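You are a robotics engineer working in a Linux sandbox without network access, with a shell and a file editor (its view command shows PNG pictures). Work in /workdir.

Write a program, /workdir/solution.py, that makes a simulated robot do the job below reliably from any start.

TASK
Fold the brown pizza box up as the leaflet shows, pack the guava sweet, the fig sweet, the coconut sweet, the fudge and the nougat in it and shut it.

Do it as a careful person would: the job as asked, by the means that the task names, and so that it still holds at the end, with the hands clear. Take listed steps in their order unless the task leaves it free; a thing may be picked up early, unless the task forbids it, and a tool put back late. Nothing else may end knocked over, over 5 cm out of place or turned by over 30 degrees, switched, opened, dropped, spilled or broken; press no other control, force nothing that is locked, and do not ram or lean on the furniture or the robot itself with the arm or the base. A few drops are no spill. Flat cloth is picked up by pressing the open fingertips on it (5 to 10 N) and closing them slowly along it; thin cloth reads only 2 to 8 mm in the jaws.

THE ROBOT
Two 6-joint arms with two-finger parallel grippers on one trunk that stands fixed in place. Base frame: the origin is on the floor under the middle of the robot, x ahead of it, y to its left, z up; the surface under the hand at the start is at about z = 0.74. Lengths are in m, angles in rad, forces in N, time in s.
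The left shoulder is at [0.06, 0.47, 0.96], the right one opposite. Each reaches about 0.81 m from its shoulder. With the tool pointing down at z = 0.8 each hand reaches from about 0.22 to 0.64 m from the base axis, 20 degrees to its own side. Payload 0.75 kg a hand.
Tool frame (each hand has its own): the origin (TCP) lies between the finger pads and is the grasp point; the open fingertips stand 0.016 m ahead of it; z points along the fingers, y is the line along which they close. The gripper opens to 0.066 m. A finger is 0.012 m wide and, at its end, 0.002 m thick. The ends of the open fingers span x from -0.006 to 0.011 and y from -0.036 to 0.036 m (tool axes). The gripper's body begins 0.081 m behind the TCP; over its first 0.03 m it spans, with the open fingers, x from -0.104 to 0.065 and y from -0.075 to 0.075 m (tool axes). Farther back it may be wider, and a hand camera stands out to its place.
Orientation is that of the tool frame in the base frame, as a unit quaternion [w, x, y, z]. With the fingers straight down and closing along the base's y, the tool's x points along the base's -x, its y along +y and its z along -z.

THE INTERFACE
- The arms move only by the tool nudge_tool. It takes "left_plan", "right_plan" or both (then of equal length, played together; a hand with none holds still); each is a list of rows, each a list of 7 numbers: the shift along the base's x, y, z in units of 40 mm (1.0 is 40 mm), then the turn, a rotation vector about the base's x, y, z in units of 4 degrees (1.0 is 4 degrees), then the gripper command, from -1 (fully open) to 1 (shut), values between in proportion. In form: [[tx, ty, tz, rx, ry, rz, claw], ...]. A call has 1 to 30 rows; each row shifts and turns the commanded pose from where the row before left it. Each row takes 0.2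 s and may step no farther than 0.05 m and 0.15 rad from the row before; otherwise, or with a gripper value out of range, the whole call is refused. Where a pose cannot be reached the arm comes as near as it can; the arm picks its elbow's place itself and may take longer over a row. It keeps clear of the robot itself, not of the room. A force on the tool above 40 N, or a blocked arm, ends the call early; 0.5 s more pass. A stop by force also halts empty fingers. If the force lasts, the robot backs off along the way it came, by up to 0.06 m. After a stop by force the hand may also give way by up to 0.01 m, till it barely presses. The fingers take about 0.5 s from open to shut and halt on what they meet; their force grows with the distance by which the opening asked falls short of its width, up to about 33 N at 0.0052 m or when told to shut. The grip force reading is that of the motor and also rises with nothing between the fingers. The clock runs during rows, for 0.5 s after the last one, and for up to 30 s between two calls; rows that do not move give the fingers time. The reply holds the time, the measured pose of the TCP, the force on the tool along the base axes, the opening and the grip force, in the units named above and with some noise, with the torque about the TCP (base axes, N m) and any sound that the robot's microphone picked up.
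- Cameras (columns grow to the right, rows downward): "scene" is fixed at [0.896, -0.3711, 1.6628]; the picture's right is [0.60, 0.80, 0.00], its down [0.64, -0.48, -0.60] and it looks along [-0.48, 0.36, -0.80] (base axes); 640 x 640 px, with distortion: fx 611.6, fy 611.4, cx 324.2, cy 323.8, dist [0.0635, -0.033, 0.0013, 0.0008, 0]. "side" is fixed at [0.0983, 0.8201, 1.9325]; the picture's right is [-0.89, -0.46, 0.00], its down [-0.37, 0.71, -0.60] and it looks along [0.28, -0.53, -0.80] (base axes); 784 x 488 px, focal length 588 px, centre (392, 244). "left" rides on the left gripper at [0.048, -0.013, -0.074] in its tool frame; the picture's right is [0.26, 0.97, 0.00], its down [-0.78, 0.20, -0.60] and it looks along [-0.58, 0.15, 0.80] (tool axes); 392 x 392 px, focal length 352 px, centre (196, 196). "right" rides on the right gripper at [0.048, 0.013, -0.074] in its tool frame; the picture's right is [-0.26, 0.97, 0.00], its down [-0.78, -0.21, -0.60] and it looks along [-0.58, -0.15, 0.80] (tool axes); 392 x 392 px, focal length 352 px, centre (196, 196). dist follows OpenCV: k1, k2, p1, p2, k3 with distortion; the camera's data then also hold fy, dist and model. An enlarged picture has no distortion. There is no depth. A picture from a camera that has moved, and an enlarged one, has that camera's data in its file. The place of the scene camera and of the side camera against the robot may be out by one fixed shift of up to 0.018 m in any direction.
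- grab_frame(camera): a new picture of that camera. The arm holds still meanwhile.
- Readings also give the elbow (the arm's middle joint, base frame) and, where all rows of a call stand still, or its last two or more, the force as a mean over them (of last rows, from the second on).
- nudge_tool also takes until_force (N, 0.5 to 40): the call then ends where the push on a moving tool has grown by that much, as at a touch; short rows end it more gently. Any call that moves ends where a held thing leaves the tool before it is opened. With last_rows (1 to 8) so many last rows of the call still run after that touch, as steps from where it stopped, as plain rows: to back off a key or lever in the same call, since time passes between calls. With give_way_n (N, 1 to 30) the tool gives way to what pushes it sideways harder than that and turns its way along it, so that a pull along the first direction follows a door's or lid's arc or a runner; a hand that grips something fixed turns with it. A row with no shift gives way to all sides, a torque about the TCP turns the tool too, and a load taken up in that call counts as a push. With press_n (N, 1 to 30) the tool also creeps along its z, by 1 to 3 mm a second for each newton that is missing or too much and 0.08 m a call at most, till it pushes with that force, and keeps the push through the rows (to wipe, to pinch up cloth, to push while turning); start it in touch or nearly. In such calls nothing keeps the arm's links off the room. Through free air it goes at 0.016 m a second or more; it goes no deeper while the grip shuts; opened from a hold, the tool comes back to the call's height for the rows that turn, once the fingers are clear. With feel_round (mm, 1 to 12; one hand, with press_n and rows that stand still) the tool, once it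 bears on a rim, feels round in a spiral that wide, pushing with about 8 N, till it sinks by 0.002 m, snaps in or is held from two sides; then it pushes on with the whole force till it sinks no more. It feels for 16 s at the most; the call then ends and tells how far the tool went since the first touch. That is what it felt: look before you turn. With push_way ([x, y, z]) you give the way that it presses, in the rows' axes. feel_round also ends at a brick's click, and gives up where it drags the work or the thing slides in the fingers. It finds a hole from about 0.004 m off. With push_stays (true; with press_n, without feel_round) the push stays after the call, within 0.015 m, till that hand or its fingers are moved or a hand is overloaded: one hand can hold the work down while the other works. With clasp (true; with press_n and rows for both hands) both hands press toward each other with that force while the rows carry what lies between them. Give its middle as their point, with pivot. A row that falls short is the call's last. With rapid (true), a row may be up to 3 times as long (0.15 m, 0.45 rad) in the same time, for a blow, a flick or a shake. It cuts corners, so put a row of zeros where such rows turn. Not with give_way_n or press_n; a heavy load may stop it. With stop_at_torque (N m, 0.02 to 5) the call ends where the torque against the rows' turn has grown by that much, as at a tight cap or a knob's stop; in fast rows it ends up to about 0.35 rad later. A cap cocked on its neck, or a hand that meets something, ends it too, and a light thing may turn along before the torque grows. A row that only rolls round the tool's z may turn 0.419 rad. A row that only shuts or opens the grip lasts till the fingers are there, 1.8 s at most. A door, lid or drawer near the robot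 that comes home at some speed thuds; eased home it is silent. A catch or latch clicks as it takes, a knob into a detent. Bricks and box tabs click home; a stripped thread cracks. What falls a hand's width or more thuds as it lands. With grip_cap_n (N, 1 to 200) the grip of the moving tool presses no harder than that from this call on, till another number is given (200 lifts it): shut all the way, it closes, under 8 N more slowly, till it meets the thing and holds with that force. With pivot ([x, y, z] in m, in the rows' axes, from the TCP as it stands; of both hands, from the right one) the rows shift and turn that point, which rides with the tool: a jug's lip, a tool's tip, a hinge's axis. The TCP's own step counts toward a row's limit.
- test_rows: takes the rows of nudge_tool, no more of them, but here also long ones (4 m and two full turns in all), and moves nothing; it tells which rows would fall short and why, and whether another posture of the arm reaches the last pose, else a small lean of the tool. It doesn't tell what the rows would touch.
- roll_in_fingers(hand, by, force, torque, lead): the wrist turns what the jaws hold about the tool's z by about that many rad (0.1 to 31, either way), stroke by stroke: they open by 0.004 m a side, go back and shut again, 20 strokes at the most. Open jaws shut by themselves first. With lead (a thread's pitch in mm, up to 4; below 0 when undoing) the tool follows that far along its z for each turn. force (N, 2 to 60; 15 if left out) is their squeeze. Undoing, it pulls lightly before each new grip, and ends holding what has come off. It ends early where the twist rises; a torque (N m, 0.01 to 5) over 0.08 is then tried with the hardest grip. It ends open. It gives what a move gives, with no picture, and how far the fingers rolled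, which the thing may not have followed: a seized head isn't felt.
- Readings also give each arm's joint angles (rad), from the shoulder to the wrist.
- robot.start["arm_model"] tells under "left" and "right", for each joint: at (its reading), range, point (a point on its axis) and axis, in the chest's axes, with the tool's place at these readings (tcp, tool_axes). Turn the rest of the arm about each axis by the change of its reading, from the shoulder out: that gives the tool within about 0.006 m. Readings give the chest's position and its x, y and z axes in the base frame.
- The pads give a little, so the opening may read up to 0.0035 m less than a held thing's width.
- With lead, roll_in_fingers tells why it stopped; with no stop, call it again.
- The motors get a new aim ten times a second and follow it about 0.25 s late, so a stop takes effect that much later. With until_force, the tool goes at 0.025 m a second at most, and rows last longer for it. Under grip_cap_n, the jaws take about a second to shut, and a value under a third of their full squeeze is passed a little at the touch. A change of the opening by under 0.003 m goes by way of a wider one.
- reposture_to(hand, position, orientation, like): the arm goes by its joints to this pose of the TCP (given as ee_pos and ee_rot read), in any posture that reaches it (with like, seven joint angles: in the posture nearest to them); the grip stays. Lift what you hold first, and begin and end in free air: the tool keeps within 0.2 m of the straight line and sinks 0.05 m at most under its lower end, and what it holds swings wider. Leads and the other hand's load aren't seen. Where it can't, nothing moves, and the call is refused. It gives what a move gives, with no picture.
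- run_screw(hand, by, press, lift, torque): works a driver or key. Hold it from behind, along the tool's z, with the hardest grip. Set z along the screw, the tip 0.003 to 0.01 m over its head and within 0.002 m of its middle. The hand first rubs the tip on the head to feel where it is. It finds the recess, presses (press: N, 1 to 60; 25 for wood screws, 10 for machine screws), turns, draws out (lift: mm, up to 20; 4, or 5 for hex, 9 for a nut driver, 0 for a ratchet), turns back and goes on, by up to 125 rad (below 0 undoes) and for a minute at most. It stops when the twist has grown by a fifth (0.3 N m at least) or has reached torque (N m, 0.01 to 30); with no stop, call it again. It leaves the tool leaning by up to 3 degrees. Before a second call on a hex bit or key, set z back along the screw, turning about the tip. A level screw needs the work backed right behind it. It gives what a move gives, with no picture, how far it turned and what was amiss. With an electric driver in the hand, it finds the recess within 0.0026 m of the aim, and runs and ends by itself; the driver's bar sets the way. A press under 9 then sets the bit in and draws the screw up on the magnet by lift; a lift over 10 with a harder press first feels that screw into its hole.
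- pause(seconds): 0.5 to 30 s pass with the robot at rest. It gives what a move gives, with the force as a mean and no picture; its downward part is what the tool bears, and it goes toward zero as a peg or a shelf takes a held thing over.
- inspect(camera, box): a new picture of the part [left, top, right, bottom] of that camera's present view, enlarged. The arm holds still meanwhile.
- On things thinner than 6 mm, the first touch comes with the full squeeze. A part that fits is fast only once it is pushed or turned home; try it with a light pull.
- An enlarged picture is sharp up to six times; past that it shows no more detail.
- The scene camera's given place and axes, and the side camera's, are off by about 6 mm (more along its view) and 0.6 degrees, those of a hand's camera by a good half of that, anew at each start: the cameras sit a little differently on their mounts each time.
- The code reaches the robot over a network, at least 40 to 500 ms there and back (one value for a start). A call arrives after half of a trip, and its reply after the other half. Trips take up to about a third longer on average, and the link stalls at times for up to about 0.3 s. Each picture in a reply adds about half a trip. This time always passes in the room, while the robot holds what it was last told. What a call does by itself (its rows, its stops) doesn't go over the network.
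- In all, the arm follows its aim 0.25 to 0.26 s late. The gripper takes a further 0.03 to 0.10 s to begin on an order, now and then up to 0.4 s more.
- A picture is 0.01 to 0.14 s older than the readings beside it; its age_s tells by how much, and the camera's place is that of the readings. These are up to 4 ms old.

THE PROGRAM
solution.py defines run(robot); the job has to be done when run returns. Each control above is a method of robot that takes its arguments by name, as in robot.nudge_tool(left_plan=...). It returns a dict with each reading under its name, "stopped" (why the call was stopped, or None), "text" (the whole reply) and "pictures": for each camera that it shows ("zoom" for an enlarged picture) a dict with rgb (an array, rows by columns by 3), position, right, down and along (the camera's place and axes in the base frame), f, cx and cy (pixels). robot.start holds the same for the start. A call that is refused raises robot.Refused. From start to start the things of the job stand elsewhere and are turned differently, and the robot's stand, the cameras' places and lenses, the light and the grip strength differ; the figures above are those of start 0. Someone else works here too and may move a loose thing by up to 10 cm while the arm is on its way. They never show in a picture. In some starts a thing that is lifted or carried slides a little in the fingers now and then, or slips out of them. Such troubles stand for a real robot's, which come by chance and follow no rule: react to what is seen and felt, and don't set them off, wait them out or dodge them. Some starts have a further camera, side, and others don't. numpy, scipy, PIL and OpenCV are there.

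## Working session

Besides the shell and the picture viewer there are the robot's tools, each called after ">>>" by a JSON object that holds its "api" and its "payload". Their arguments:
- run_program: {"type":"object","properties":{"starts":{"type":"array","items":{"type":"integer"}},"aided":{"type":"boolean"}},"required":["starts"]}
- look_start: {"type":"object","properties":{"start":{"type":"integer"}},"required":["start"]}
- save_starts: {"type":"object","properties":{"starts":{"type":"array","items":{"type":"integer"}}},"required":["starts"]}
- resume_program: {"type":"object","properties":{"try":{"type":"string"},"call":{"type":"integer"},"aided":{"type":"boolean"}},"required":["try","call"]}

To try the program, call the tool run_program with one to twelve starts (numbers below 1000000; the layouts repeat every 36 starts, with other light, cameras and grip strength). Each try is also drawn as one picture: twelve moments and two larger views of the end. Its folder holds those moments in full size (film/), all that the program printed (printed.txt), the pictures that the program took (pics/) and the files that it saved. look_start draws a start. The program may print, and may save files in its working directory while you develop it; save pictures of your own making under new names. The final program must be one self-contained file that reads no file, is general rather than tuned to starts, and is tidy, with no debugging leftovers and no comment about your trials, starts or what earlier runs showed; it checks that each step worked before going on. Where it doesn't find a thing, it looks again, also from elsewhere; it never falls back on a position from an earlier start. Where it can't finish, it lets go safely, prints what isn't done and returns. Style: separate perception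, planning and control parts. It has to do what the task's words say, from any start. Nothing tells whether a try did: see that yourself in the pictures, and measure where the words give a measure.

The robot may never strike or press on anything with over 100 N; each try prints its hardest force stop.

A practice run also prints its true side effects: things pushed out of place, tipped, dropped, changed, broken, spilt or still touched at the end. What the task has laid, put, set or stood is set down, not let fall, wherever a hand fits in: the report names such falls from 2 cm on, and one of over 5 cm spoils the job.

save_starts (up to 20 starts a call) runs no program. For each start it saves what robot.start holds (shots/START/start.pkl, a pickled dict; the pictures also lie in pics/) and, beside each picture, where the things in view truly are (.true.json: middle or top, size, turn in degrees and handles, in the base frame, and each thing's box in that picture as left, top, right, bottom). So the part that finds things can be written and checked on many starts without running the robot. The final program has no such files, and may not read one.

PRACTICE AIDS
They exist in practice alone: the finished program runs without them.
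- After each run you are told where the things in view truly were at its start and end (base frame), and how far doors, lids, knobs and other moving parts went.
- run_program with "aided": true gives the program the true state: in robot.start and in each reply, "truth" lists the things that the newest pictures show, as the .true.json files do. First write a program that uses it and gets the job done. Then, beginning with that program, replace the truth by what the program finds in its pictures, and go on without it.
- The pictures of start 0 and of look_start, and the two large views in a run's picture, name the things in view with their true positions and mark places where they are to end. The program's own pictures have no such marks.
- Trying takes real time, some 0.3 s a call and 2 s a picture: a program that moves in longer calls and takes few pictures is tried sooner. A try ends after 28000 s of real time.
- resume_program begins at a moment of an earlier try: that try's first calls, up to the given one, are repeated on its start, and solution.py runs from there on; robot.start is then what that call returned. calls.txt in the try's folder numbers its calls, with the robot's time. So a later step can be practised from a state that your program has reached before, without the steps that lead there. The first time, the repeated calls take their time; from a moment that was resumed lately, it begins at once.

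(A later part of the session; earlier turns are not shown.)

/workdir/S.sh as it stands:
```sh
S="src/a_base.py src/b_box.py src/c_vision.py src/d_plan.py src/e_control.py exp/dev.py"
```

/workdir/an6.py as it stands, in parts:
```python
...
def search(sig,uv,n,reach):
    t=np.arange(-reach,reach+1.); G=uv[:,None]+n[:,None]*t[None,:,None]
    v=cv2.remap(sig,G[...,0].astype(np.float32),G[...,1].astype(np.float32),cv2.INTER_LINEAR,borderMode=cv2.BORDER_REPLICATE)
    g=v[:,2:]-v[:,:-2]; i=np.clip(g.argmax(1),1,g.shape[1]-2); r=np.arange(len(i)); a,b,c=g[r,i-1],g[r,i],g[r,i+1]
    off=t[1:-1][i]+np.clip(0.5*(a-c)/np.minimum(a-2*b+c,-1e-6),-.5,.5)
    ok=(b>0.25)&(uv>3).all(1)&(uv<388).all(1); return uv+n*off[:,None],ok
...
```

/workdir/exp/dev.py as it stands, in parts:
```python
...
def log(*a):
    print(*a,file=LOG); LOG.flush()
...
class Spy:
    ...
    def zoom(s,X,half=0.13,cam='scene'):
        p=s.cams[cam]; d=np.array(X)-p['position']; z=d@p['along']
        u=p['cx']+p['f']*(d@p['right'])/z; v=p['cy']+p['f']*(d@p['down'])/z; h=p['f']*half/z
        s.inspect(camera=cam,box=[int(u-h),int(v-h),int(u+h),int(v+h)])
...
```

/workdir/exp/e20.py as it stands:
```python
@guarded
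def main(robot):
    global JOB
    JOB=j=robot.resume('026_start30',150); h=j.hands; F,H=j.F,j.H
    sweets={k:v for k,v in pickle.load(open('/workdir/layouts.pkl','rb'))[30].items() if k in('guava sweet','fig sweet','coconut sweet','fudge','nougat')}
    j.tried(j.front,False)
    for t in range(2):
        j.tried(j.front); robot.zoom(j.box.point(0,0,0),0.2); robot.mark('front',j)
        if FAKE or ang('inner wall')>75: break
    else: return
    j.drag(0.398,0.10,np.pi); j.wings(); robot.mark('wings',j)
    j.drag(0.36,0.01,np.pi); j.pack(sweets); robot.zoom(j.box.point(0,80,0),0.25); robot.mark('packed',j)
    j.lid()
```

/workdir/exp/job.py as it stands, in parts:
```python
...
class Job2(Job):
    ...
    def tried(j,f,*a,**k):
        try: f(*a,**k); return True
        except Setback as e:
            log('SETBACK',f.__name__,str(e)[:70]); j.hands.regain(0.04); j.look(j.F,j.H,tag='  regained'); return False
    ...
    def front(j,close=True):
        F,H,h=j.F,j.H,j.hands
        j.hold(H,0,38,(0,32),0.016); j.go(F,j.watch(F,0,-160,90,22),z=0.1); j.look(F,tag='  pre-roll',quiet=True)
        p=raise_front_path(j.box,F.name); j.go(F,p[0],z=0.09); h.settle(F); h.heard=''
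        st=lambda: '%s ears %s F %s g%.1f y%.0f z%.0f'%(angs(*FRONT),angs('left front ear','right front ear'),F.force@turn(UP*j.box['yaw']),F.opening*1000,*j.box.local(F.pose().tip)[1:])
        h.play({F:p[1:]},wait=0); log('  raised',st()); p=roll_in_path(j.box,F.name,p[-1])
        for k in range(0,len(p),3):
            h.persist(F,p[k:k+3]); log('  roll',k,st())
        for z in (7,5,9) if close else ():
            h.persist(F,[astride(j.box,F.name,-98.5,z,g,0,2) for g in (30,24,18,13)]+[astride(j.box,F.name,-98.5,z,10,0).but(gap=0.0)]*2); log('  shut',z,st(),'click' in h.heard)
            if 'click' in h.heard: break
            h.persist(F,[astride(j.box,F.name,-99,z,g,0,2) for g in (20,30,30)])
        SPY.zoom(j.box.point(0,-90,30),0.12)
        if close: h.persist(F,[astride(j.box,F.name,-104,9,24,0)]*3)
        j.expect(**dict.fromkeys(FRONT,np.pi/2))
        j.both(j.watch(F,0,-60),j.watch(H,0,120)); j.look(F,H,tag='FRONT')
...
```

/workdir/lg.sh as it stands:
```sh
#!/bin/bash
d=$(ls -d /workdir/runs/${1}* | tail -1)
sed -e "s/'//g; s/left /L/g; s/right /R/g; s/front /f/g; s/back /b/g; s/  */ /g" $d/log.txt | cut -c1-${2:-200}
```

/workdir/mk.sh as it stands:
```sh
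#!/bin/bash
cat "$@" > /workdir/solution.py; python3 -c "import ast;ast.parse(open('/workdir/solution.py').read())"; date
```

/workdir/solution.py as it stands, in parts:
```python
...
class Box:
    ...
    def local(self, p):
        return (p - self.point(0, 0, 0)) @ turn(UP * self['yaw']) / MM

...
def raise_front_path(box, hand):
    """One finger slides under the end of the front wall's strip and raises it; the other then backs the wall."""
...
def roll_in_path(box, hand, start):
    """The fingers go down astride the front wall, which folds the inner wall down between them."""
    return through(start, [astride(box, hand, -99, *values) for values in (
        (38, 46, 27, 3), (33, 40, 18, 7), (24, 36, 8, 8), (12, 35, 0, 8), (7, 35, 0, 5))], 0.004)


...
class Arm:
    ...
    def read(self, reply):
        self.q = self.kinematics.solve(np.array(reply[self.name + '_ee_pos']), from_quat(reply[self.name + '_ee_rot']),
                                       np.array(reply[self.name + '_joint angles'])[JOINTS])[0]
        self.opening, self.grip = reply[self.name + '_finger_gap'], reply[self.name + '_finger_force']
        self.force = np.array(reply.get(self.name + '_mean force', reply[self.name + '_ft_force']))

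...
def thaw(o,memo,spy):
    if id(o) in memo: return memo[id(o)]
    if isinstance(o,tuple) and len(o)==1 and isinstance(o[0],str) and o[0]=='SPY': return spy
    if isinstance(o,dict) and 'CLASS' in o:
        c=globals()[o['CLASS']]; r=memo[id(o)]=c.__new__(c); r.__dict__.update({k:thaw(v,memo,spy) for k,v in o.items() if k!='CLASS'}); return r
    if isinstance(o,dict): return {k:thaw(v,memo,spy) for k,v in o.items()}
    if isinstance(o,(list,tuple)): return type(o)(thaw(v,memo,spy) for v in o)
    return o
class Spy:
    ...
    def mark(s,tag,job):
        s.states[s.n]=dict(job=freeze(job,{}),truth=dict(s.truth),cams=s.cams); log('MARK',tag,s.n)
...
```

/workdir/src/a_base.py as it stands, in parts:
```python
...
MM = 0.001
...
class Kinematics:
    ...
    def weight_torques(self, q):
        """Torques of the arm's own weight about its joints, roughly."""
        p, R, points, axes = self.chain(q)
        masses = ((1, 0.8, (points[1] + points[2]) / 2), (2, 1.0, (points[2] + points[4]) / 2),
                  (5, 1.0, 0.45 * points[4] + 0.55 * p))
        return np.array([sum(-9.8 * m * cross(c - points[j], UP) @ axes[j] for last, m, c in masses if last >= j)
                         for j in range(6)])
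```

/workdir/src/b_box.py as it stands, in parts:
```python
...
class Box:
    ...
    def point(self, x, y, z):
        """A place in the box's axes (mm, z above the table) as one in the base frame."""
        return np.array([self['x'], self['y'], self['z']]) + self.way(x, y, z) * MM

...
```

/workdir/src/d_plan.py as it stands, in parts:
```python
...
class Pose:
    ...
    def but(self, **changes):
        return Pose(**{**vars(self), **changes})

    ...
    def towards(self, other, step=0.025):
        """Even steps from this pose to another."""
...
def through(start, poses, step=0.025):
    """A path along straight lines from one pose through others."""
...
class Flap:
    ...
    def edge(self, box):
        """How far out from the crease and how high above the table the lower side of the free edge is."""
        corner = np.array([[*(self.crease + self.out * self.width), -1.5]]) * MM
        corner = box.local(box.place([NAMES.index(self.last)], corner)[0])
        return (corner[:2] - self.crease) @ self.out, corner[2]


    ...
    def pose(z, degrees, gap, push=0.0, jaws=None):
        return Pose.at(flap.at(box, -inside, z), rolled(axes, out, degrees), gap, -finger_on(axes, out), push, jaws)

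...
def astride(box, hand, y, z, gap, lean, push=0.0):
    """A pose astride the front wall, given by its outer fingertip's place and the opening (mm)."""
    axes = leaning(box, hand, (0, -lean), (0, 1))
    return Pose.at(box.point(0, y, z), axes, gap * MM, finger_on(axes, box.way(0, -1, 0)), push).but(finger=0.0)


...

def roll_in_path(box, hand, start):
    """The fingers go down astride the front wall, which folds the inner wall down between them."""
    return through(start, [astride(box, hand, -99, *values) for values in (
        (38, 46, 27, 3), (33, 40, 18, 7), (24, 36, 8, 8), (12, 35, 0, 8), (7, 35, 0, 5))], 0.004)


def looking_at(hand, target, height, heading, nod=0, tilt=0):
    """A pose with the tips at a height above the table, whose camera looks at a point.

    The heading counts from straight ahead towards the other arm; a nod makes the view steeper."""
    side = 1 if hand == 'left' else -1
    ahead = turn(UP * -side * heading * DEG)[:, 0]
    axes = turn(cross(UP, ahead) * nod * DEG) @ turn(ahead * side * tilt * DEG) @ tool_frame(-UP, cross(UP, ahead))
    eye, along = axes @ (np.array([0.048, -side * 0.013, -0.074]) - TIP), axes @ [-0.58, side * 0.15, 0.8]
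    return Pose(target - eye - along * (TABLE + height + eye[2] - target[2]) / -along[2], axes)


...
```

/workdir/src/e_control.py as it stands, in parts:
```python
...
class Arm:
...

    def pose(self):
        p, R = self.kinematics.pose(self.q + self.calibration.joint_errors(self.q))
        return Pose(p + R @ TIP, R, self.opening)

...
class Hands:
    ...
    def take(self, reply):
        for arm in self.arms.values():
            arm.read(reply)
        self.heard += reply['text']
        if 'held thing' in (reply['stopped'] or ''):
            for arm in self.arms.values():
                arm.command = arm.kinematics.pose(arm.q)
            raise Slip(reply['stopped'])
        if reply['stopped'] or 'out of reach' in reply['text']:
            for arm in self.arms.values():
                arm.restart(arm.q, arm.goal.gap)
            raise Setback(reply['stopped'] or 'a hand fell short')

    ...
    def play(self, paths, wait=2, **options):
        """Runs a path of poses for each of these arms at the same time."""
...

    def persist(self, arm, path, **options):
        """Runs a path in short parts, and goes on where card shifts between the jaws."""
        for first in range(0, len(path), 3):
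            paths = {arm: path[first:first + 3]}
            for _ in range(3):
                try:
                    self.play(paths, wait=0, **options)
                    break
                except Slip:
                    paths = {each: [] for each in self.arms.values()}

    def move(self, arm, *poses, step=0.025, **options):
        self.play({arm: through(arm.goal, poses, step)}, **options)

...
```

```bash
cd /workdir; cat src/c_vision.py
```

```text
# ---------------------------------------------------------------- perception

TABLE = 0.74
OPEN = 0.066
FINGER = np.array([(7.9, 0.6, 16.2), (-1.7, 0.6, 16.2), (-16.3, 0.6, -53), (23.8, 25.9, -53), (7.9, 1.5, 16.2)]) * MM


class Picture:
    """A picture without distortion, the colours that matter in it, and the camera's place."""

    def __init__(self, data):
        rgb, self.f = np.ascontiguousarray(data['rgb']), float(data['f'])
        self.centre = np.array([data['cx'], data['cy']]) - 0.5
        if 'dist' in data:
            lens, plain = (np.array([[self.f, 0, self.centre[0]], [0, fy, self.centre[1]], [0, 0, 1]])
                           for fy in (data.get('fy', self.f), self.f))
            rgb = cv2.undistort(rgb, lens, np.array(data['dist'], float), None, plain)
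        self.size = np.array(rgb.shape[1::-1])
        self.position = np.array(data['position'], float)
        self.axes = Rotation.from_matrix(np.stack([data['right'], data['down'], data['along']], 1)).as_matrix()
        self.rgb = cv2.GaussianBlur(rgb.astype(np.float32), (0, 0), 0.8) + 4
        red, green, blue = cv2.split(self.rgb)
        self.card_light = np.log(np.maximum(2 * red - green, 20))
        smooth = cv2.GaussianBlur(self.rgb, (0, 0), 1.2)
        self.redness, self.blueness = np.log(smooth[..., 0] / smooth[..., 1]), np.log(smooth[..., 2] / smooth[..., 1])
        self.table = (self.redness < -0.04) & (self.blueness < -0.09)
        self.card = ((self.redness > np.where(smooth[..., 0] < 85, 0.11, 0.03)) & (self.redness < 0.5)
                     & (self.blueness < -0.09) & (self.blueness > -0.6))
        other = cv2.morphologyEx((~self.table & ~self.card).astype(np.uint8), cv2.MORPH_OPEN, np.ones((7, 7)))
        self.hidden = cv2.dilate(other, np.ones((7, 7))) > 0

    def pixels(self, points):
        seen = (points - self.position) @ self.axes
        return self.centre + self.f * seen[..., :2] / np.maximum(seen[..., 2:], 1e-3)

    def inside(self, uv, margin=2):
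        return ((uv >= margin) & (uv <= self.size - 1 - margin)).all(-1)

    def at(self, image, uv):
        uv = np.clip(uv, -1, 2000).astype(np.float32).reshape(-1, uv.shape[-2], 2)
        return cv2.remap(image.astype(np.float32), uv[..., 0], uv[..., 1], cv2.INTER_LINEAR,
                         borderMode=cv2.BORDER_REPLICATE)

    def on_level(self, uv, z):
        """Where the rays through these pixels meet a level plane."""
        rays = np.c_[(uv - self.centre) / self.f, np.ones(len(uv))] @ self.axes.T
        return self.position + rays * (z - self.position[2]) / np.minimum(rays[:, 2:], -1e-3)


def normals_in(picture, points, along, outward):
    """The pixels of points on edges, and the edges' outward normals in the picture."""
    uv = picture.pixels(points)
    tangent = picture.pixels(points + along * MM) - uv
    normal = tangent[:, ::-1] * [1, -1] / (np.linalg.norm(tangent, axis=1)[:, None] + 1e-9)
    return uv, normal * np.sign(((picture.pixels(points + outward * MM) - uv) * normal).sum(1))[:, None]


def falls_across(picture, image, uv, normal, reach):
    """By how much the image falls along each normal, pixel by pixel from -reach to reach."""
    steps = np.arange(-reach - 1.0, reach + 2)
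    profile = picture.at(image, uv[:, None] + normal[:, None] * steps[:, None])
    return profile[:, :-2] - profile[:, 2:]


def strongest(falls):
    """Offset and strength of the best edge in each row, near ones preferred."""
    reach = falls.shape[1] // 2
    offsets, rows = np.arange(-reach, reach + 1), np.arange(len(falls))
    best = np.clip((falls * (1 - 0.5 * (offsets / reach) ** 2)).argmax(1), 1, 2 * reach - 1)
    before, peak, after = falls[rows, best - 1], falls[rows, best], falls[rows, best + 1]
    fine = np.clip(0.5 * (before - after) / np.minimum(before - 2 * peak + after, -1e-6), -0.5, 0.5)
    return offsets[best] + fine, np.where((peak >= before) & (peak >= after), peak, 0)


class Edges:
    """The cut edges of a box that a picture should show, and where it does show them."""

    def __init__(self, picture, box, reach, panels=None):
        self.picture = picture
        R, t = box.frames()
        keep = np.ones(len(SHEET.owner), bool) if panels is None else np.isin(SHEET.owner, [NAMES.index(n) for n in panels])
        owner, points = SHEET.owner[keep], SHEET.points[keep].copy()
        face, outward = R[owner][:, :, 2], np.einsum('nij,nj->ni', R[owner], SHEET.outward[keep])
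        to_eye = picture.position - box.place(owner, points)
        distance = np.linalg.norm(to_eye, axis=1)
        facing = (face * to_eye).sum(1) / distance
        points[:, 2] = np.sign(facing) * CARD / 2
        places = box.place(owner, points)
        uv, normal = normals_in(picture, places, np.cross(face, outward), outward)
        hits = box.hits(picture.position, places + outward * MM)
        hits[owner, np.arange(len(owner))] = np.inf
        seen = ((np.abs(facing) > 0.12) & picture.inside(uv, 3) & (hits.min(0) > 1 - 0.003 / distance)
                & (picture.at(picture.hidden, uv)[0] < 0.5))
        either = (np.isfinite(hits.min(0)) & ((outward * to_eye).sum(1) < 0.1 * distance))[seen]
        self.owner, self.points, self.normal, uv = owner[seen], points[seen], normal[seen], uv[seen]
        self.spacing = np.minimum(picture.f * 0.004 / distance[seen] / 6, 1)
        self.offset = self.strength = np.zeros(0)
        if seen.any():
            falls = falls_across(picture, picture.card_light, uv, self.normal, reach)
            self.offset, self.strength = strongest(np.where(either[:, None], 1.5 * np.abs(falls), falls))
        self.uv = uv + self.normal * self.offset[:, None]
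        self.found = self.strength > 0.08
        if seen.any():
            self.found &= (picture.at(picture.hidden, self.uv)[0] < 0.5) & picture.inside(self.uv)
            self.found &= picture.at(picture.card, self.uv - 3 * self.normal)[0] > 0.4

    def misses(self, box):
        """How far, in pixels, the box's edges lie from those found."""
        misses = ((self.picture.pixels(box.place(self.owner, self.points)) - self.uv) * self.normal).sum(1)
        return misses[self.found]


class Fingers:
    """The outlines of a hand's own fingers in its picture; they tell how the camera sits on the hand."""

    def __init__(self, view, reach):
        lines = []
        for s in (-1, 1):
            y = s * (view.opening / MM / 2 + 0.6)
            for a, b, out, part in (((7.9, y, 16.2), (-1.7, y, 16.2), (0, 0, 1), np.linspace(0.2, 0.8, 5)),
                                    ((-1.7, y, 16.2), (-9.1, y, -18.8), (-1, 0, 0), np.linspace(0.05, 1, 8)),
                                    ((7.9, y + s * 0.9, 16.2), (12.5, y + s * 8.1, -3.8), (1, 0, 0.3), np.linspace(0.1, 1, 7))):
                a, b = np.array(a) * MM, np.array(b) * MM
                lines += [[a + (b - a) * u, unit(b - a), out] for u in part]
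        self.view = view
        self.points, along, outward = np.array(lines).transpose(1, 0, 2)
        p, R = view.tool
        uv, self.normal = normals_in(view, p + self.points @ R.T, along @ R.T, outward @ R.T)
        light, colour = view.rgb.max(2), view.rgb.max(2) - view.rgb.min(2)
        dark = -np.clip(np.maximum(light - 54, 0) / 50 + np.maximum(colour / 20 - 0.25, 0), 0, 1.2)
        offset, strength = strongest(falls_across(view, dark, uv, self.normal, reach))
        self.uv, self.found = uv + self.normal * offset[:, None], (strength > 0.25) & view.inside(uv)

    def misses(self):
        p, R = self.view.tool
        return ((self.view.pixels(p + self.points @ R.T) - self.uv) * self.normal).sum(1)[self.found]


class Calibration:
    """How an arm and its camera truly sit: joint zeros, give under the arm's weight, the camera's mount."""

    SPREAD = np.r_[[0.02, 0.03, 0.03, 0.04, 0.05, 0.05], [0.003, 0.003], [0.003] * 3, [0.004] * 3]

    def __init__(self, kinematics):
        self.kinematics, self.values = kinematics, np.zeros(14)

    def joint_errors(self, q):
        errors = self.values[:6].copy()
        errors[1:3] += self.values[6:8] * self.kinematics.weight_torques(q)[1:3]
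        return errors


class HandView(Picture):
    """A picture of a hand's camera, placed by the arm's calibration."""

    def __init__(self, data, calibration, q, opening):
        super().__init__(data)
        self.calibration, self.q, self.opening = calibration, q.copy(), opening
        p, R = calibration.kinematics.pose(q)
        self.mount = (self.position - p) @ R, R.T @ self.axes
        self.place()
        fingers = np.zeros(self.hidden.shape, np.uint8)
        for s in (-1, 1):
            corners = (FINGER + [0, opening / 2, 0]) * [1, s, 1]
            uv = self.pixels(self.tool[0] + corners @ self.tool[1].T)
            cv2.fillConvexPoly(fingers, cv2.convexHull(np.clip(uv, -3000, 3000).astype(np.int32)), 1)
        self.hidden |= cv2.dilate(fingers, np.ones((9, 9))) > 0

    def place(self):
        values = self.calibration.values
        self.tool = p, R = self.calibration.kinematics.pose(self.q + self.calibration.joint_errors(self.q))
        self.position, self.axes = p + R @ (self.mount[0] + values[8:11]), R @ turn(values[11:]) @ self.mount[1]


def robust_fit(misses, x, prior, spread, scale, rounds=3):
    """Gauss-Newton with outliers weighed down and a Gaussian prior; gives the values and their spread."""
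    x = np.array(x, float)
    for _ in range(rounds):
        r = misses(x)
        J = np.stack([(misses(x + 1e-5 * e) - r) / 1e-5 for e in np.eye(len(x))], 1)
        weights = 1 / (1 + (r / scale) ** 2) ** 2 / (3 * scale) ** 2
        normal = J.T @ (J * weights[:, None]) + np.diag(1 / spread ** 2)
        x -= np.linalg.solve(normal, J.T @ (weights * r) + (x - prior) / spread ** 2)
    return x, np.sqrt(np.diag(np.linalg.inv(normal)))


def calibrate(views, box, reaches):
    """Fits the arms' calibrations and the flat blank's place to hand pictures of it."""
    arms = list({id(view.calibration): view.calibration for view in views}.values())
    names = ['x', 'y', 'z', 'yaw']

    def apply(x):
        for i, arm in enumerate(arms):
            if (arm.values != x[4 + 14 * i:18 + 14 * i]).any():
                arm.values = x[4 + 14 * i:18 + 14 * i].copy()
                for view in views:
                    if view.calibration is arm:
                        view.place()
        return box.changed(dict(zip(names, x)))

    def misses(x):
        blank = apply(x)
        return np.concatenate([e.misses(blank) for e in edges] + [f.misses() for f in fingers])

    x = np.r_[[box[n] for n in names], np.concatenate([arm.values for arm in arms])]
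    prior = np.r_[x[:2], TABLE, x[3], np.zeros(14 * len(arms))]
    spread = np.r_[0.03, 0.03, 0.001, 0.1, np.tile(Calibration.SPREAD, len(arms))]
    for reach in reaches:
        edges = [Edges(view, apply(x), reach) for view in views]
        fingers = [Fingers(view, min(reach, 25)) for view in views]
        x, _ = robust_fit(misses, x, prior, spread, reach / 2.5, 2)
    return apply(x)


def agreement(views, box, panels=None, reach=3):
    """How many of the box's edge points the pictures bear out, and how many they should show."""
    edges = [Edges(view, box, reach, panels) for view in views]
    return (sum(e.spacing[e.found & (np.abs(e.offset) < reach - 0.6)].sum() for e in edges),
            sum(e.spacing.sum() for e in edges))


def with_children(name):
    return [name] + [child for other in NAMES if PANELS[other][0] == name for child in with_children(other)]


def sweep(views, box, name, angles):
    """The box with one crease at the angle that the pictures bear out best."""
    scores = []
    for angle in angles:
        edges = [Edges(view, box.changed({name: angle}), 4, with_children(name)) for view in views]
        scores.append(sum((e.spacing * (np.minimum(e.strength / 0.25, 1) * e.found
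                                        * (1 - (e.offset / 5) ** 2) - 0.35)).sum() for e in edges))
    return box.changed({name: angles[int(np.argmax(scores))]})


def track(views, box, spreads, reaches):
    """Fits the named values of the box to the pictures; gives it and how sure each value is."""
    names = list(spreads)
    x = prior = np.array([box[n] for n in names])
    for reach in reaches:
        edges = [Edges(view, box.changed(dict(zip(names, x))), reach) for view in views]
        x, sure = robust_fit(lambda x: np.concatenate([e.misses(box.changed(dict(zip(names, x)))) for e in edges]),
                             x, prior, np.array(list(spreads.values())), reach / 2.5, 2)
    return box.changed(dict(zip(names, x))), dict(zip(names, sure))


class Plan:
    """The table seen from above, as a grid."""

    CORNER, CELL, SHAPE = np.array([0.0, -0.8]), 0.004, (230, 400)

    def __init__(self):
        cells = np.stack(np.meshgrid(*map(np.arange, self.SHAPE), indexing='ij'), -1)
        self.xy = self.CORNER + cells * self.CELL

    def of(self, picture, image, z=TABLE):
        """An image of a picture laid on the table, and which cells the picture shows."""
        points = np.concatenate([self.xy, np.full((*self.SHAPE, 1), z)], -1)
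        uv = picture.pixels(points)
        seen = picture.inside(uv) & ((points - picture.position) @ picture.axes[:, 2] > 0.05)
        return picture.at(image, uv) * seen, seen


PLAN = Plan()


def find_blank(pictures):
    """The flat blank's rough place, and the part of its area that the pictures bear out."""
    evidence = np.zeros(PLAN.SHAPE, np.float32)
    for picture in pictures:
        evidence += PLAN.of(picture, (picture.card & ~picture.hidden) * 1.0 - picture.table)[0]
    evidence = np.clip(evidence, -1.5, 1.5)
    reach = np.arange(-90, 91) * PLAN.CELL
    around, best = np.stack(np.meshgrid(reach, reach, indexing='ij'), -1), (-np.inf, None)
    for yaw in np.arange(0, 360, 3) * DEG:
        axes = turn(UP * yaw)[:2, :2]
        inside = (SHEET.panel_at(around @ axes + [0, 0.085]) != 255).astype(np.float32)
        shape = (2 * inside - cv2.dilate(inside, cv2.getStructuringElement(cv2.MORPH_ELLIPSE, (21, 21)))) / inside.sum()
        scores = cv2.filter2D(evidence, -1, shape, borderType=cv2.BORDER_CONSTANT)
        cell = np.unravel_index(scores.argmax(), PLAN.SHAPE)
        if scores[cell] > best[0]:
            best = scores[cell], Box(*(PLAN.xy[cell] - axes @ [0, 0.085]), TABLE, yaw)
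    return best[1], float(best[0])
```

```bash
cd /workdir; cat > /tmp/t.py <<'E'
import os; os.chdir('/tmp/fake')
exec(open('/workdir/solution.py').read())
st=pickle.load(open('/workdir/runs/026_start30/state.pkl','rb'))[150]; j=thaw(st['job'],{},None)
p=raise_front_path(j.box,'left'); print([round(x.gap*1000,1) for x in p])
q=roll_in_path(j.box,'left',p[-1]); print([(round(x.gap*1000,2),round(j.box.local(x.tip)[2])) for x in q])
E
python3 /tmp/t.py; for r in 027_start30 026_start30 026_start0 026_start24; do echo $r; ./lg.sh $r 110 | grep -A22 pre-roll | head -24; done
```

```text
[0.0, np.float64(0.0), np.float64(0.0), np.float64(0.0), np.float64(0.0), np.float64(0.0), np.float64(0.0), 0.0, 0.0, 0.0, 0.0, 0.0, 0.0, 0.0, 0.0, 0.0, np.float64(0.6), np.float64(8.4), np.float64(16.2), np.float64(23.4), np.float64(30.6), np.float64(37.8), np.float64(45.1), np.float64(52.0), np.float64(52.0), np.float64(52.0), np.float64(52.0), np.float64(52.0), np.float64(52.0), np.float64(52.0), np.float64(52.0)]
[(np.float64(49.0), 49), (np.float64(46.0), 48), (np.float64(44.0), 45), (np.float64(42.0), 42), (np.float64(40.0), 39), (np.float64(39.0), 36), (np.float64(38.0), 33), (np.float64(37.0), 30), (np.float64(36.0), 27), (np.float64(35.75), 23), (np.float64(35.5), 19), (np.float64(35.25), 16), (np.float64(35.0), 12), (np.float64(35.0), 9), (np.float64(35.0), 7)]
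027_start30
 pre-roll moved -1.5 1.0 -0.0 agree 129/200 |
 roll 8/12/24 ears 90/89 F [ 2.4 -5.6 -3.6] g0.0 z33
 roll 88/50/33 ears 90/89 F [ 3.3 -3.1 4.1] g46.6 z49
 roll -19 90/63/32 ears 90/90 F [ 5.3 -4.9 4.7] g43.3 z42
 roll -16 90/79/34 ears 90/91 F [ 5. -5.2 5.5] g41.2 z33
TEXT #160 stopped in row 3 (Lhand): the held thing Lthe tool; the commanded pose is now the measured one
STOPPED #160 stopped in row 3 (Lhand): the held thing Lthe tool; the commanded pose is now the measured one
 roll -13 90/94/30 ears 90/90 F [-0.2 0.1 -0.2] g37.2 z28
 roll -10 90/97/31 ears 90/90 F [ 5.8 -8.7 2.3] g31.2 z30
STOPPED #163 stopped in row 3 (Lhand): the held thing Lthe tool; the commanded pose is now the measured one
 roll -7 90/96/46 ears 90/90 F [ 5.9 -5.6 4.4] g23.2 z29
 roll -4 90/98/58 ears 90/90 F [-1.5 2.7 6.4] g17.2 z29
 roll -1 90/98/60 ears 90/90 F [-6.7 8.5 0.4] g16.3 z29
TEXT #167 3.22 times; it has an f, cx and cy of its own
 shut 0 89/98/60 ears 90/90 F [-6.1 8.1 -0.7] g16.1 z29 False
 shut 0.002 89/97/61 ears 90/90 F [-7.9 10.7 -3.2] g15.8 z29 False
 shut -0.002 89/97/62 ears 90/90 F [ 1.1 0.8 10.8] g15.8 z29 False
 shut 0.003 89/97/62 ears 90/90 F [-2.6 5. -4.2] g15.8 z29 False
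FRONT moved 1.5 2.1 -0.4 agree 235/423 | #176 t361 [390. 20. 741.] -180.0 {inner wall: 34.2, wall top: 56.8, f
MARK f177
 pre-roll moved -0.2 4.3 0.0 agree 73/108 |
 roll 38/55/33 ears 90/87 F [ 4.2 -4.2 2.3] g52.1 z52
 roll 84/23/43 ears 90/89 F [ 7.9 -8.7 18.6] g50.2 z60
 roll -19 90/15/51 ears 90/90 F [ 9.3 -8.4 20.9] g49.4 z57
026_start30
 pre-roll moved 0.0 0.0 0.0 agree 0/0 |
 roll 0 0/2/10 ears 90/89 sides 92/88 F [ 5.5 -2.6 2.4] g0.0
 roll 4 11/8/18 ears 90/89 sides 92/88 F [-0.9 -0.6 -5.2] g0.0
 roll 8 36/11/22 ears 90/89 sides 92/88 F [ 0.2 -1.8 -5.7] g0.0
 roll 12 66/11/22 ears 90/89 sides 92/88 F [ 3.8 -5.5 2.4] g13.8
 roll 16 90/10/19 ears 90/90 sides 92/88 F [ 3.7 -4.9 3.9] g52.0
 roll 20 91/35/29 ears 90/90 sides 92/88 F [ 3.9 -6.4 6.8] g52.0
 roll 24 90/56/29 ears 90/90 sides 92/88 F [ 4.3 -3.5 6.7] g38.9
 roll 28 90/78/31 ears 90/90 sides 92/89 F [ 4.3 -3.5 4.4] g34.0
 roll 32 90/98/32 ears 90/90 sides 92/90 F [ 6. -8.7 9.5] g25.3
 roll 36 90/98/59 ears 90/90 sides 92/90 F [ 7.9 -10. 13.1] g16.1
 shut 90/97/59 g15.6
FRONT moved -1.5 0.8 -0.2 agree 227/411 | #173 t348 [392. 22. 741.] -180.0 {inner wall: 31.0, wall top: 55.4, 
MARK f174
026_start0
 pre-roll moved 0.0 -0.5 0.1 agree 7/7 |
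 roll 0 0/1/9 ears 88/89 sides 92/86 F [ 4.7 -3.2 4. ] g0.0
 roll 4 0/1/9 ears 88/89 sides 92/86 F [ 1.4 -0.6 -4.9] g0.0
 roll 8 0/1/9 ears 88/89 sides 92/86 F [ 1.3 -0.6 -4.5] g0.0
 roll 12 0/1/9 ears 88/89 sides 92/86 F [ 5.1 -4.4 1.9] g14.4
 roll 16 0/1/9 ears 88/89 sides 92/86 F [ 5.1 -4.3 1.8] g51.6
 roll 20 0/1/9 ears 88/89 sides 92/86 F [ 5.3 -4.2 3.3] g51.6
 roll 24 0/1/9 ears 88/89 sides 92/86 F [ 5.9 -4.6 1.3] g38.4
 roll 28 0/1/9 ears 88/89 sides 92/86 F [ 5. -5.3 1.6] g33.6
 roll 32 0/1/9 ears 88/89 sides 92/86 F [ 4.5 -5.3 1.6] g24.6
 roll 36 0/1/9 ears 88/89 sides 92/86 F [ 5.4 -5.8 1.8] g14.8
 shut 0/1/9 g0.0
FRONT moved 0.4 0.7 -0.3 agree 322/513 | #173 t332 [392. 36. 741.] -179.0 {Rbear: 89.8, Rside: 86.5, inner wal
MARK f174
026_start24
 pre-roll moved 0.0 -0.1 0.2 agree 8/8 |
 roll 0 0/1/8 ears 89/89 sides 92/87 F [ 6. -5. 7.1] g0.0
 roll 4 11/7/16 ears 89/89 sides 92/87 F [-0.5 -1.8 -5.6] g0.0
 roll 8 33/13/24 ears 89/89 sides 92/87 F [ 2.3 -4.4 -2.6] g0.0
 roll 12 68/10/20 ears 89/89 sides 92/87 F [ 4.4 -5.7 2.8] g13.7
 roll 16 90/11/20 ears 90/90 sides 92/87 F [ 3.6 -5.8 5. ] g52.3
 roll 20 91/42/27 ears 90/90 sides 92/87 F [ 5.4 -6.6 5.9] g52.3
 roll 24 90/65/27 ears 90/90 sides 92/87 F [ 6.7 -6.5 6.3] g39.4
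 roll 28 90/85/29 ears 90/90 sides 92/87 F [ 4.1 -4.8 5.6] g33.9
TEXT #203 stopped in row 4 (Lhand): the held thing Lthe tool; the commanded pose is now the measured one
STOPPED #203 stopped in row 4 (Lhand): the held thing Lthe tool; the commanded pose is now the measured one
SETBACK fstopped in row 4 (Lhand): the held thing Lthe tool; the comman
 regained moved -0.0 0.8 0.1 agree 6/117 | #208 t404 [393. -2. 741.] 178.0 {inner wall: 16.6, wall top: 53.1, 
MARK f209
```

```bash
cd /workdir; python3 - <<'E'
s=open('src/d_plan.py').read()
a=s.index('def roll_in_path'); b=s.index('def looking_at')
s=s[:a]+'''def roll_in_path(box, hand, start):
    """The fingers go down astride the front wall, which folds the inner wall down between them, and then pinch it home.

    The opening changes in wide steps only, since the jaws make a small change by way of a wider opening."""
    path = []
    for y, z, gap, lean, push in ((-99, 38, 46, 27, 3), (-99, 33, 40, 18, 7), (-99, 24, 35, 8, 8), (-99, 13, 35, 0, 7),
                                  (-98.5, 11, 29, 0, 5), (-98.5, 9, 23, 0, 4), (-98.5, 8, 17, 0, 4), (-98.5, 7, 10, 0, 4)):
        end = astride(box, hand, y, z, gap, lean, push)
        path.append([pose.but(gap=gap * MM if gap > 10 else 0.0) for pose in start.towards(end, 0.004)])
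        start = end
    return path


'''+s[b:]
open('src/d_plan.py','w').write(s)
s=open('exp/job.py').read()
a=s.index('        for k in range(0,len(p),3):\n            h.persist'); b=s.index('        SPY.zoom(j.box.point(0,-90,30),0.12)')
s=s[:a]+'''        for k,part in enumerate(p):
            h.persist(F,part); log('  roll',k,st(),'click' in h.heard)
        for z in (7,5,9):
            if 'click' in h.heard: break
            h.persist(F,[astride(j.box,F.name,-98.5,z,10,0,6).but(gap=0.0)]*3); log('  shut',z,st(),'click' in h.heard)
'''+s[b:]
s=s.replace("if close: h.persist(F,[astride(j.box,F.name,-104,9,24,0)]*3)","h.persist(F,[astride(j.box,F.name,-104,9,24,0)]*3); log('  opened',st())")
open('exp/job.py','w').write(s)
s=open('exp/e20.py').read().replace("    j.tried(j.front,False)\n","").replace("range(2)","range(1)")
open('exp/e20.py','w').write(s)
E
. ./S.sh; ./mk.sh $S exp/ops.py exp/job.py exp/e20.py; python3 fake.py 30 026_start30 150 | cut -c1-160
```

```text
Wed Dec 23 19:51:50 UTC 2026
pre-roll                     NEAR 160 {'hands rails-blob': 17}
                             NEAR 171 {'hands rails-blob': 18}
pre-bend                     NEAR 196 {'hands blob-blob': 13}
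pre-bend                     NEAR 215 {'hands blob-blob': 13}
pre-bend                     NEAR 234 {'hands blob-rails': 9}
                             NEAR 236 {'hands blob-rails': 10}
lifted                       NEAR 294 {'right body-table': 28}
time 380.99999999999994 calls 311
```

>>> {"api": "resume_program", "payload": {"try": "026_start30", "call": 150, "aided": true}}

```text
start 30: the program ran to its end; ended at 362 s after 28 calls; force stops 0; side effects: none; picture: runs/029_start30/film.png
truly, at the start (base frame, m): brown pizza box middle [0.34, 0.019, 0.741], turned -178.0 degrees; guava sweet middle [0.309, 0.355, 0.753], turned -172.0 degrees; brown pizza box inside top [0.34, 0.017, 0.743], turned -178.0 degrees; fig sweet middle [0.333, 0.448, 0.754], turned -75.0 degrees; coconut sweet middle [0.545, 0.314, 0.751], turned -12.0 degrees; fudge middle [0.355, -0.457, 0.752], turned -75.0 degrees; nougat middle [0.451, -0.381, 0.752], turned -135.0 degrees; brown pizza box inner wall middle [0.335, 0.194, 0.741], turned to 0.0 degrees (shut 90.0, open 0.0); brown pizza box wall top middle [0.336, 0.167, 0.741], turned to -0.0 degrees (shut 90.0, open 0.0); brown pizza box front wall middle [0.337, 0.14, 0.741], turned to -0.0 degrees (shut 90.0, open 0.0); brown pizza box left front ear middle [0.452, 0.144, 0.741], turned to -0.0 degrees (shut 90.0, open 0.0); brown pizza box back wall middle [0.343, -0.102, 0.741], turned to -0.0 degrees (shut 90.0, open 0.0); brown pizza box lid middle [0.346, -0.217, 0.741], turned to 0.0 degrees (shut 90.0, open 0.0); brown pizza box right back ear middle [0.228, -0.104, 0.741], turned to 0.0 degrees (shut 90.0, open 0.0); brown pizza box right lid wing middle [0.241, -0.223, 0.741], turned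 to 0.0 degrees (shut 90.0, open 0.0); brown pizza box right front ear middle [0.221, 0.138, 0.741], turned to -0.0 degrees (shut 90.0, open 0.0)
truly, at the end (base frame, m): brown pizza box middle [0.389, 0.021, 0.742], turned -180.0 degrees; guava sweet middle [0.309, 0.355, 0.753], turned -172.0 degrees; brown pizza box inside top [0.389, 0.02, 0.743], turned -180.0 degrees; fig sweet middle [0.333, 0.448, 0.754], turned -75.0 degrees; coconut sweet middle [0.545, 0.314, 0.751], turned -12.0 degrees; fudge middle [0.355, -0.457, 0.752], turned -75.0 degrees; nougat middle [0.451, -0.381, 0.752], turned -135.0 degrees; brown pizza box inner wall middle [0.388, 0.127, 0.798], turned to 40.7 degrees (shut 90.0, open 0.0); brown pizza box wall top middle [0.388, 0.148, 0.782], turned to 56.4 degrees (shut 90.0, open 0.0); brown pizza box front wall middle [0.388, 0.133, 0.76], turned to 50.4 degrees (shut 90.0, open 0.0); brown pizza box lid middle [0.391, -0.215, 0.741], turned to 0.0 degrees (shut 90.0, open 0.0); brown pizza box right front ear middle [0.325, 0.115, 0.767], turned to 88.8 degrees (shut 90.0, open 0.0); brown pizza box right lid wing middle [0.286, -0.219, 0.742], turned to 0.3 degrees (shut 90.0, open 0.0); brown pizza box lid flap middle [0.392, -0.326, 0.742], turned to 0.3 degrees (shut 90.0, open 0.0); brown pizza box left front ear middle [0.45, 0.115, 0.765], turned to 89.5 degrees (shut 90.0, open 0.0); brown pizza box left lid wing middle [0.497, -0.217, 0.742], turned to 0.3 degrees (shut 90.0, open 0.0)
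truly, parts that move: brown pizza box inner wall turns from 90 (shut) to 0 (open) degrees: 0 at the start, 0 to 76.6 on the way, 40.7 at the end; brown pizza box wall top turns from 90 (shut) to 0 (open) degrees: -0 at the start, -0 to 97.8 on the way, 56.4 at the end; brown pizza box front wall turns from 90 (shut) to 0 (open) degrees: -0 at the start, -0.1 to 90.6 on the way, 50.4 at the end; brown pizza box left front ear turns from 90 (shut) to 0 (open) degrees: -0 at the start, -0 to 90.4 on the way, 89.5 at the end; brown pizza box back wall turns from 90 (shut) to 0 (open) degrees: -0 at the start, -0 to 0.1 on the way, 0.1 at the end; brown pizza box lid turns from 90 (shut) to 0 (open) degrees: 0 at the start, -0.1 to 0 on the way, 0 at the end; brown pizza box right back ear turns from 90 (shut) to 0 (open) degrees: 0 at the start, 0 to 85.9 on the way, 85.9 at the end; brown pizza box right lid wing turns from 90 (shut) to 0 (open) degrees: 0 at the start, 0 to 0.3 on the way, 0.3 at the end
```

```bash
cd /workdir; ./lg.sh 029_start30 140 | grep -v '^  *p.* moved'
```

```text
TEXT #153 taken
 raised 90/42/31 ears 90/90 F [ 3.7 -2.9 7. ] g52.3 y-84 z51
 roll 0 91/52/31 ears 90/90 F [ 4.9 -6.7 4.7] g46.2 y-81 z47 False
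 roll 1 88/79/31 ears 90/89 F [ 1.7 -3.1 4.3] g40.7 y-82 z35 False
TEXT #160 stopped in row 3 (Lhand): the held thing Lthe tool; the commanded pose is now the measured one
STOPPED #160 stopped in row 3 (Lhand): the held thing Lthe tool; the commanded pose is now the measured one
STOPPED #161 stopped in row 1 (Lhand): the held thing Lthe tool; the commanded pose is now the measured one
 roll 2 88/97/27 ears 90/90 F [ 5.1 -3.8 4. ] g35.2 y-81 z29 False
 roll 3 88/98/40 ears 90/90 F [ 5.2 -4.2 5.8] g35.5 y-80 z20 False
 roll 4 89/98/54 ears 90/90 F [-3. 4. 4.9] g26.4 y-84 z17 False
 roll 5 88/97/57 ears 90/90 F [-3.1 8.3 -2.9] g26.4 y-85 z17 False
 roll 6 89/96/64 ears 90/90 F [-6.8 9.9 -0.4] g20.4 y-86 z18 False
 roll 7 89/93/67 ears 90/90 F [-3.8 8.7 -0.3] g19.6 y-86 z18 False
 shut 7 89/91/71 ears 90/90 F [-6.6 11.4 0.1] g19.0 y-87 z17 False
 shut 5 89/90/72 ears 90/90 F [0.1 4.3 9.7] g18.7 y-87 z17 False
 shut 9 89/87/76 ears 90/90 F [-1.7 7.8 -0.2] g18.1 y-88 z18 False
TEXT #173 3.22 times; it has an f, cx and cy of its own
 opened 88/87/66 ears 90/90 F [ 5.6 -2.7 1.2] g24.4 y-86 z21
FRONT moved 2.5 2.0 -0.1 agree 247/439 | #177 t361 [389. 21. 742.] -180.0 {inner wall: 40.7, wall top: 56.4, fwall: 50.4, Lfear: 89.5, Rbear
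MARK f178
```

```bash
cd /workdir; python3 - <<'E'
s=open('src/d_plan.py').read()
a=s.index('def roll_in_path'); b=s.index('def looking_at')
s=s[:a]+'''def roll_in_path(box, hand, start):
    """The fingers go down astride the front wall, which folds the inner wall down until a pad bears on its edge.

    The opening changes in wide steps only, since the jaws make a small change by way of a wider opening."""
    path = []
    for z, gap, lean, push in ((38, 46, 27, 3), (33, 40, 18, 7), (24, 34, 8, 8), (12, 34, 0, 8), (7, 34, 0, 5)):
        end = astride(box, hand, -99, z, gap, lean, push)
        path += [pose.but(gap=gap * MM) for pose in start.towards(end, 0.004)]
        start = end
    return path


'''+s[b:]
open('src/d_plan.py','w').write(s)
s=open('exp/job.py').read()
a=s.index('        for k,part in enumerate(p):'); b=s.index('        SPY.zoom(j.box.point(0,-90,30),0.12)')
s=s[:a]+'''        h.persist(F,p); log('  down',st()); SPY.mark('down',j)
        h.persist(F,[astride(j.box,F.name,-98.5,6,g,0,3) for g in (27,20,13)]+[astride(j.box,F.name,-98.5,6,10,0,2).but(gap=0.0)]*2); log('  shut',st(),'click' in h.heard)
        for z in (10,5,12):
            if 'click' in h.heard: break
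            h.persist(F,[astride(j.box,F.name,-98.5,z,10,0,0).but(gap=0.0)]*3); log('  shut',z,st(),'click' in h.heard)
'''+s[b:]
open('exp/job.py','w').write(s)
s=open('src/e_control.py').read()
a=s.index('    def persist'); b=s.index('    def move(')
s=s[:a]+'''    def persist(self, arm, path, **options):
        """Runs a path, and goes on from where it stopped if card shifts between the jaws."""
        paths = {arm: path}
        for _ in range(4):
            try:
                return self.play(paths, wait=0, **options)
            except Slip as slip:
                arm.aim, done = arm.q.copy(), int(re.search(r'row (\\d+)', str(slip)).group(1))
                path = path[min(done, len(path) - 1):]
                paths = {**{other: [] for other in self.arms.values()}, arm: path}

'''+s[b:]
s=s.replace("                arm.command = arm.kinematics.pose(arm.q)\n","                arm.command = arm.kinematics.pose(arm.before_sinking())\n")
s=s.replace("    def pose(self):\n","""    def before_sinking(self):
        \"\"\"The joint angles at a stop, from which the arm has since sunk under its weight.\"\"\"
        sag = self.SAG * self.kinematics.weight_torques(self.q)
        return self.q - np.sign(sag) * np.maximum(np.abs(sag) - self.friction, 0)

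    def pose(self):
""")
open('src/e_control.py','w').write(s)
E
sed -i '1s/^/import re\n\n/' src/a_base.py
. ./S.sh; ./mk.sh $S exp/ops.py exp/job.py exp/e20.py; python3 fake.py 30 026_start30 150 | cut -c1-160;  cat > /tmp/t.py <<'E'
import os; os.chdir('/tmp/fake')
exec(open('/workdir/solution.py').read())
st=pickle.load(open('/workdir/runs/026_start30/state.pkl','rb'))[150]; j=thaw(st['job'],{},None); a=j.F
print(a.SAG*a.kinematics.weight_torques(a.q)*1000,a.friction*1000,(a.kinematics.pose(a.before_sinking())[0]-a.kinematics.pose(a.q)[0])*1000)
E
python3 /tmp/t.py
```

```text
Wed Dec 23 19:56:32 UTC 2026
pre-roll                     NEAR 156 {'hands rails-blob': 18}
                             NEAR 163 {'hands rails-blob': 18}
pre-bend                     NEAR 188 {'hands blob-blob': 13}
pre-bend                     NEAR 207 {'hands blob-blob': 13}
pre-bend                     NEAR 226 {'hands blob-rails': 9}
                             NEAR 228 {'hands blob-rails': 10}
lifted                       NEAR 286 {'right body-table': 28}
time 376.0 calls 303
[ 0.  22.   4.8 -0.   0.   0. ] [ 2.4 20.5  7.8  3.5  5.6  3.4] [ 0.2 -0.2  0.7]
```

>>> {"api": "resume_program", "payload": {"try": "026_start30", "call": 150, "aided": true}}

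```text
start 30: the program ran to its end; ended at 352 s after 17 calls; force stops 0; side effects: none; picture: runs/030_start30/film.png
truly, at the start (base frame, m): brown pizza box middle [0.34, 0.019, 0.741], turned -178.0 degrees; guava sweet middle [0.309, 0.355, 0.753], turned -172.0 degrees; brown pizza box inside top [0.34, 0.017, 0.743], turned -178.0 degrees; fig sweet middle [0.333, 0.448, 0.754], turned -75.0 degrees; coconut sweet middle [0.545, 0.314, 0.751], turned -12.0 degrees; fudge middle [0.355, -0.457, 0.752], turned -75.0 degrees; nougat middle [0.451, -0.381, 0.752], turned -135.0 degrees; brown pizza box inner wall middle [0.335, 0.194, 0.741], turned to 0.0 degrees (shut 90.0, open 0.0); brown pizza box wall top middle [0.336, 0.167, 0.741], turned to -0.0 degrees (shut 90.0, open 0.0); brown pizza box front wall middle [0.337, 0.14, 0.741], turned to -0.0 degrees (shut 90.0, open 0.0); brown pizza box left front ear middle [0.452, 0.144, 0.741], turned to -0.0 degrees (shut 90.0, open 0.0); brown pizza box back wall middle [0.343, -0.102, 0.741], turned to -0.0 degrees (shut 90.0, open 0.0); brown pizza box lid middle [0.346, -0.217, 0.741], turned to 0.0 degrees (shut 90.0, open 0.0); brown pizza box right back ear middle [0.228, -0.104, 0.741], turned to 0.0 degrees (shut 90.0, open 0.0); brown pizza box right lid wing middle [0.241, -0.223, 0.741], turned to 0.0 degrees (shut 90.0, open 0.0); brown pizza box right front ear middle [0.221, 0.138, 0.741], turned to -0.0 degrees (shut 90.0, open 0.0)
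truly, at the end (base frame, m): brown pizza box middle [0.391, 0.023, 0.741], turned -179.0 degrees; guava sweet middle [0.309, 0.355, 0.753], turned -172.0 degrees; brown pizza box inside top [0.391, 0.022, 0.743], turned -179.0 degrees; fig sweet middle [0.333, 0.448, 0.754], turned -75.0 degrees; coconut sweet middle [0.545, 0.314, 0.751], turned -12.0 degrees; fudge middle [0.355, -0.457, 0.752], turned -75.0 degrees; nougat middle [0.451, -0.381, 0.752], turned -135.0 degrees; brown pizza box wall top middle [0.389, 0.149, 0.783], turned to 50.7 degrees (shut 90.0, open 0.0); brown pizza box inner wall middle [0.389, 0.125, 0.792], turned to 63.3 degrees (shut 90.0, open 0.0); brown pizza box lid middle [0.394, -0.213, 0.742], turned to -0.1 degrees (shut 90.0, open 0.0); brown pizza box front wall middle [0.389, 0.135, 0.76], turned to 51.5 degrees (shut 90.0, open 0.0); brown pizza box right front ear middle [0.326, 0.116, 0.767], turned to 88.4 degrees (shut 90.0, open 0.0); brown pizza box right lid wing middle [0.288, -0.218, 0.742], turned to 0.3 degrees (shut 90.0, open 0.0); brown pizza box lid flap middle [0.396, -0.324, 0.742], turned to 0.4 degrees (shut 90.0, open 0.0); brown pizza box left front ear middle [0.451, 0.118, 0.765], turned to 89.5 degrees (shut 90.0, open 0.0); brown pizza box left lid wing middle [0.5, -0.215, 0.742], turned to 0.3 degrees (shut 90.0, open 0.0)
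truly, parts that move: brown pizza box inner wall turns from 90 (shut) to 0 (open) degrees: 0 at the start, 0 to 109.8 on the way, 63.3 at the end; brown pizza box wall top turns from 90 (shut) to 0 (open) degrees: -0 at the start, -0 to 97.1 on the way, 50.7 at the end; brown pizza box front wall turns from 90 (shut) to 0 (open) degrees: -0 at the start, -0.1 to 90.5 on the way, 51.5 at the end; brown pizza box left front ear turns from 90 (shut) to 0 (open) degrees: -0 at the start, -0 to 90.4 on the way, 89.5 at the end; brown pizza box back wall turns from 90 (shut) to 0 (open) degrees: -0 at the start, -0 to 0.4 on the way, 0.2 at the end; brown pizza box lid turns from 90 (shut) to 0 (open) degrees: 0 at the start, -0.1 to 0 on the way, -0.1 at the end; brown pizza box right back ear turns from 90 (shut) to 0 (open) degrees: 0 at the start, 0 to 85.9 on the way, 85.9 at the end; brown pizza box right lid wing turns from 90 (shut) to 0 (open) degrees: 0 at the start, 0 to 0.3 on the way, 0.3 at the end
```

```bash
cd /workdir; ./lg.sh 030_start30 140 | grep -v '^  *p.* moved'
```

```text
TEXT #153 taken
 raised 90/38/32 ears 90/90 F [ 3.9 -2.2 6.7] g52.4 y-83 z52
 down 88/97/50 ears 90/90 F [ 4. -3.7 4.4] g34.4 y-81 z4
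MARK down 157
 shut 90/70/110 ears 90/90 F [-6. 7.7 -6.7] g8.5 y-93 z4 False
 shut 10 90/70/110 ears 90/90 F [ -4.5 7.7 -11.2] g8.4 y-93 z5 False
 shut 5 90/70/110 ears 90/90 F [0.5 1. 1.6] g8.4 y-93 z4 False
 shut 12 90/70/110 ears 90/90 F [ -2.2 5.6 -11. ] g8.4 y-94 z5 False
TEXT #162 3.20 times; it has an f, cx and cy of its own
 opened 90/70/108 ears 90/90 F [ 4.1 -4.7 1.3] g24.4 y-89 z11
FRONT moved 1.4 -0.1 0.2 agree 227/422 | #166 t351 [391. 23. 741.] -179.0 {inner wall: 63.3, wall top: 50.7, fwall: 51.5, Lfear: 89.5, Rbear
MARK f167
```

```bash
cd /workdir; python3 - <<'E'
s=open('exp/job.py').read()
a=s.index('        for z in (10,5,12):'); b=s.index('        SPY.zoom(j.box.point(0,-90,30),0.12)')
s=s[:a]+'''        A=lambda z,push: astride(j.box,F.name,-98,z,10,0,push).but(gap=0.0)
        for cap in (5,9,14):
            if 'click' in h.heard: break
            h.persist(F,[A(6,0)]*3,grip_cap_n=cap); log('  cap',cap,st(),'click' in h.heard)
            if 'click' in h.heard: break
            h.persist(F,through(F.goal,[A(18,-8)],0.004),grip_cap_n=4); log('  up',st(),'click' in h.heard)
            h.persist(F,[A(18,0)]*2+through(A(18,0),[A(16,2*cap),A(8,2*cap)],0.003),grip_cap_n=cap); log('  down',st(),'click' in h.heard)
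'''+s[b:]
s=s.replace("h.persist(F,[astride(j.box,F.name,-104,9,24,0)]*3); log","h.persist(F,[astride(j.box,F.name,-104,9,24,0)]*3,grip_cap_n=200); log")
open('exp/job.py','w').write(s)
E
. ./S.sh; ./mk.sh $S exp/ops.py exp/job.py exp/e20.py; python3 fake.py 30 026_start30 150 | tail -1
```

```text
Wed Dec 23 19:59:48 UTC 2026
time 387.8 calls 309
```

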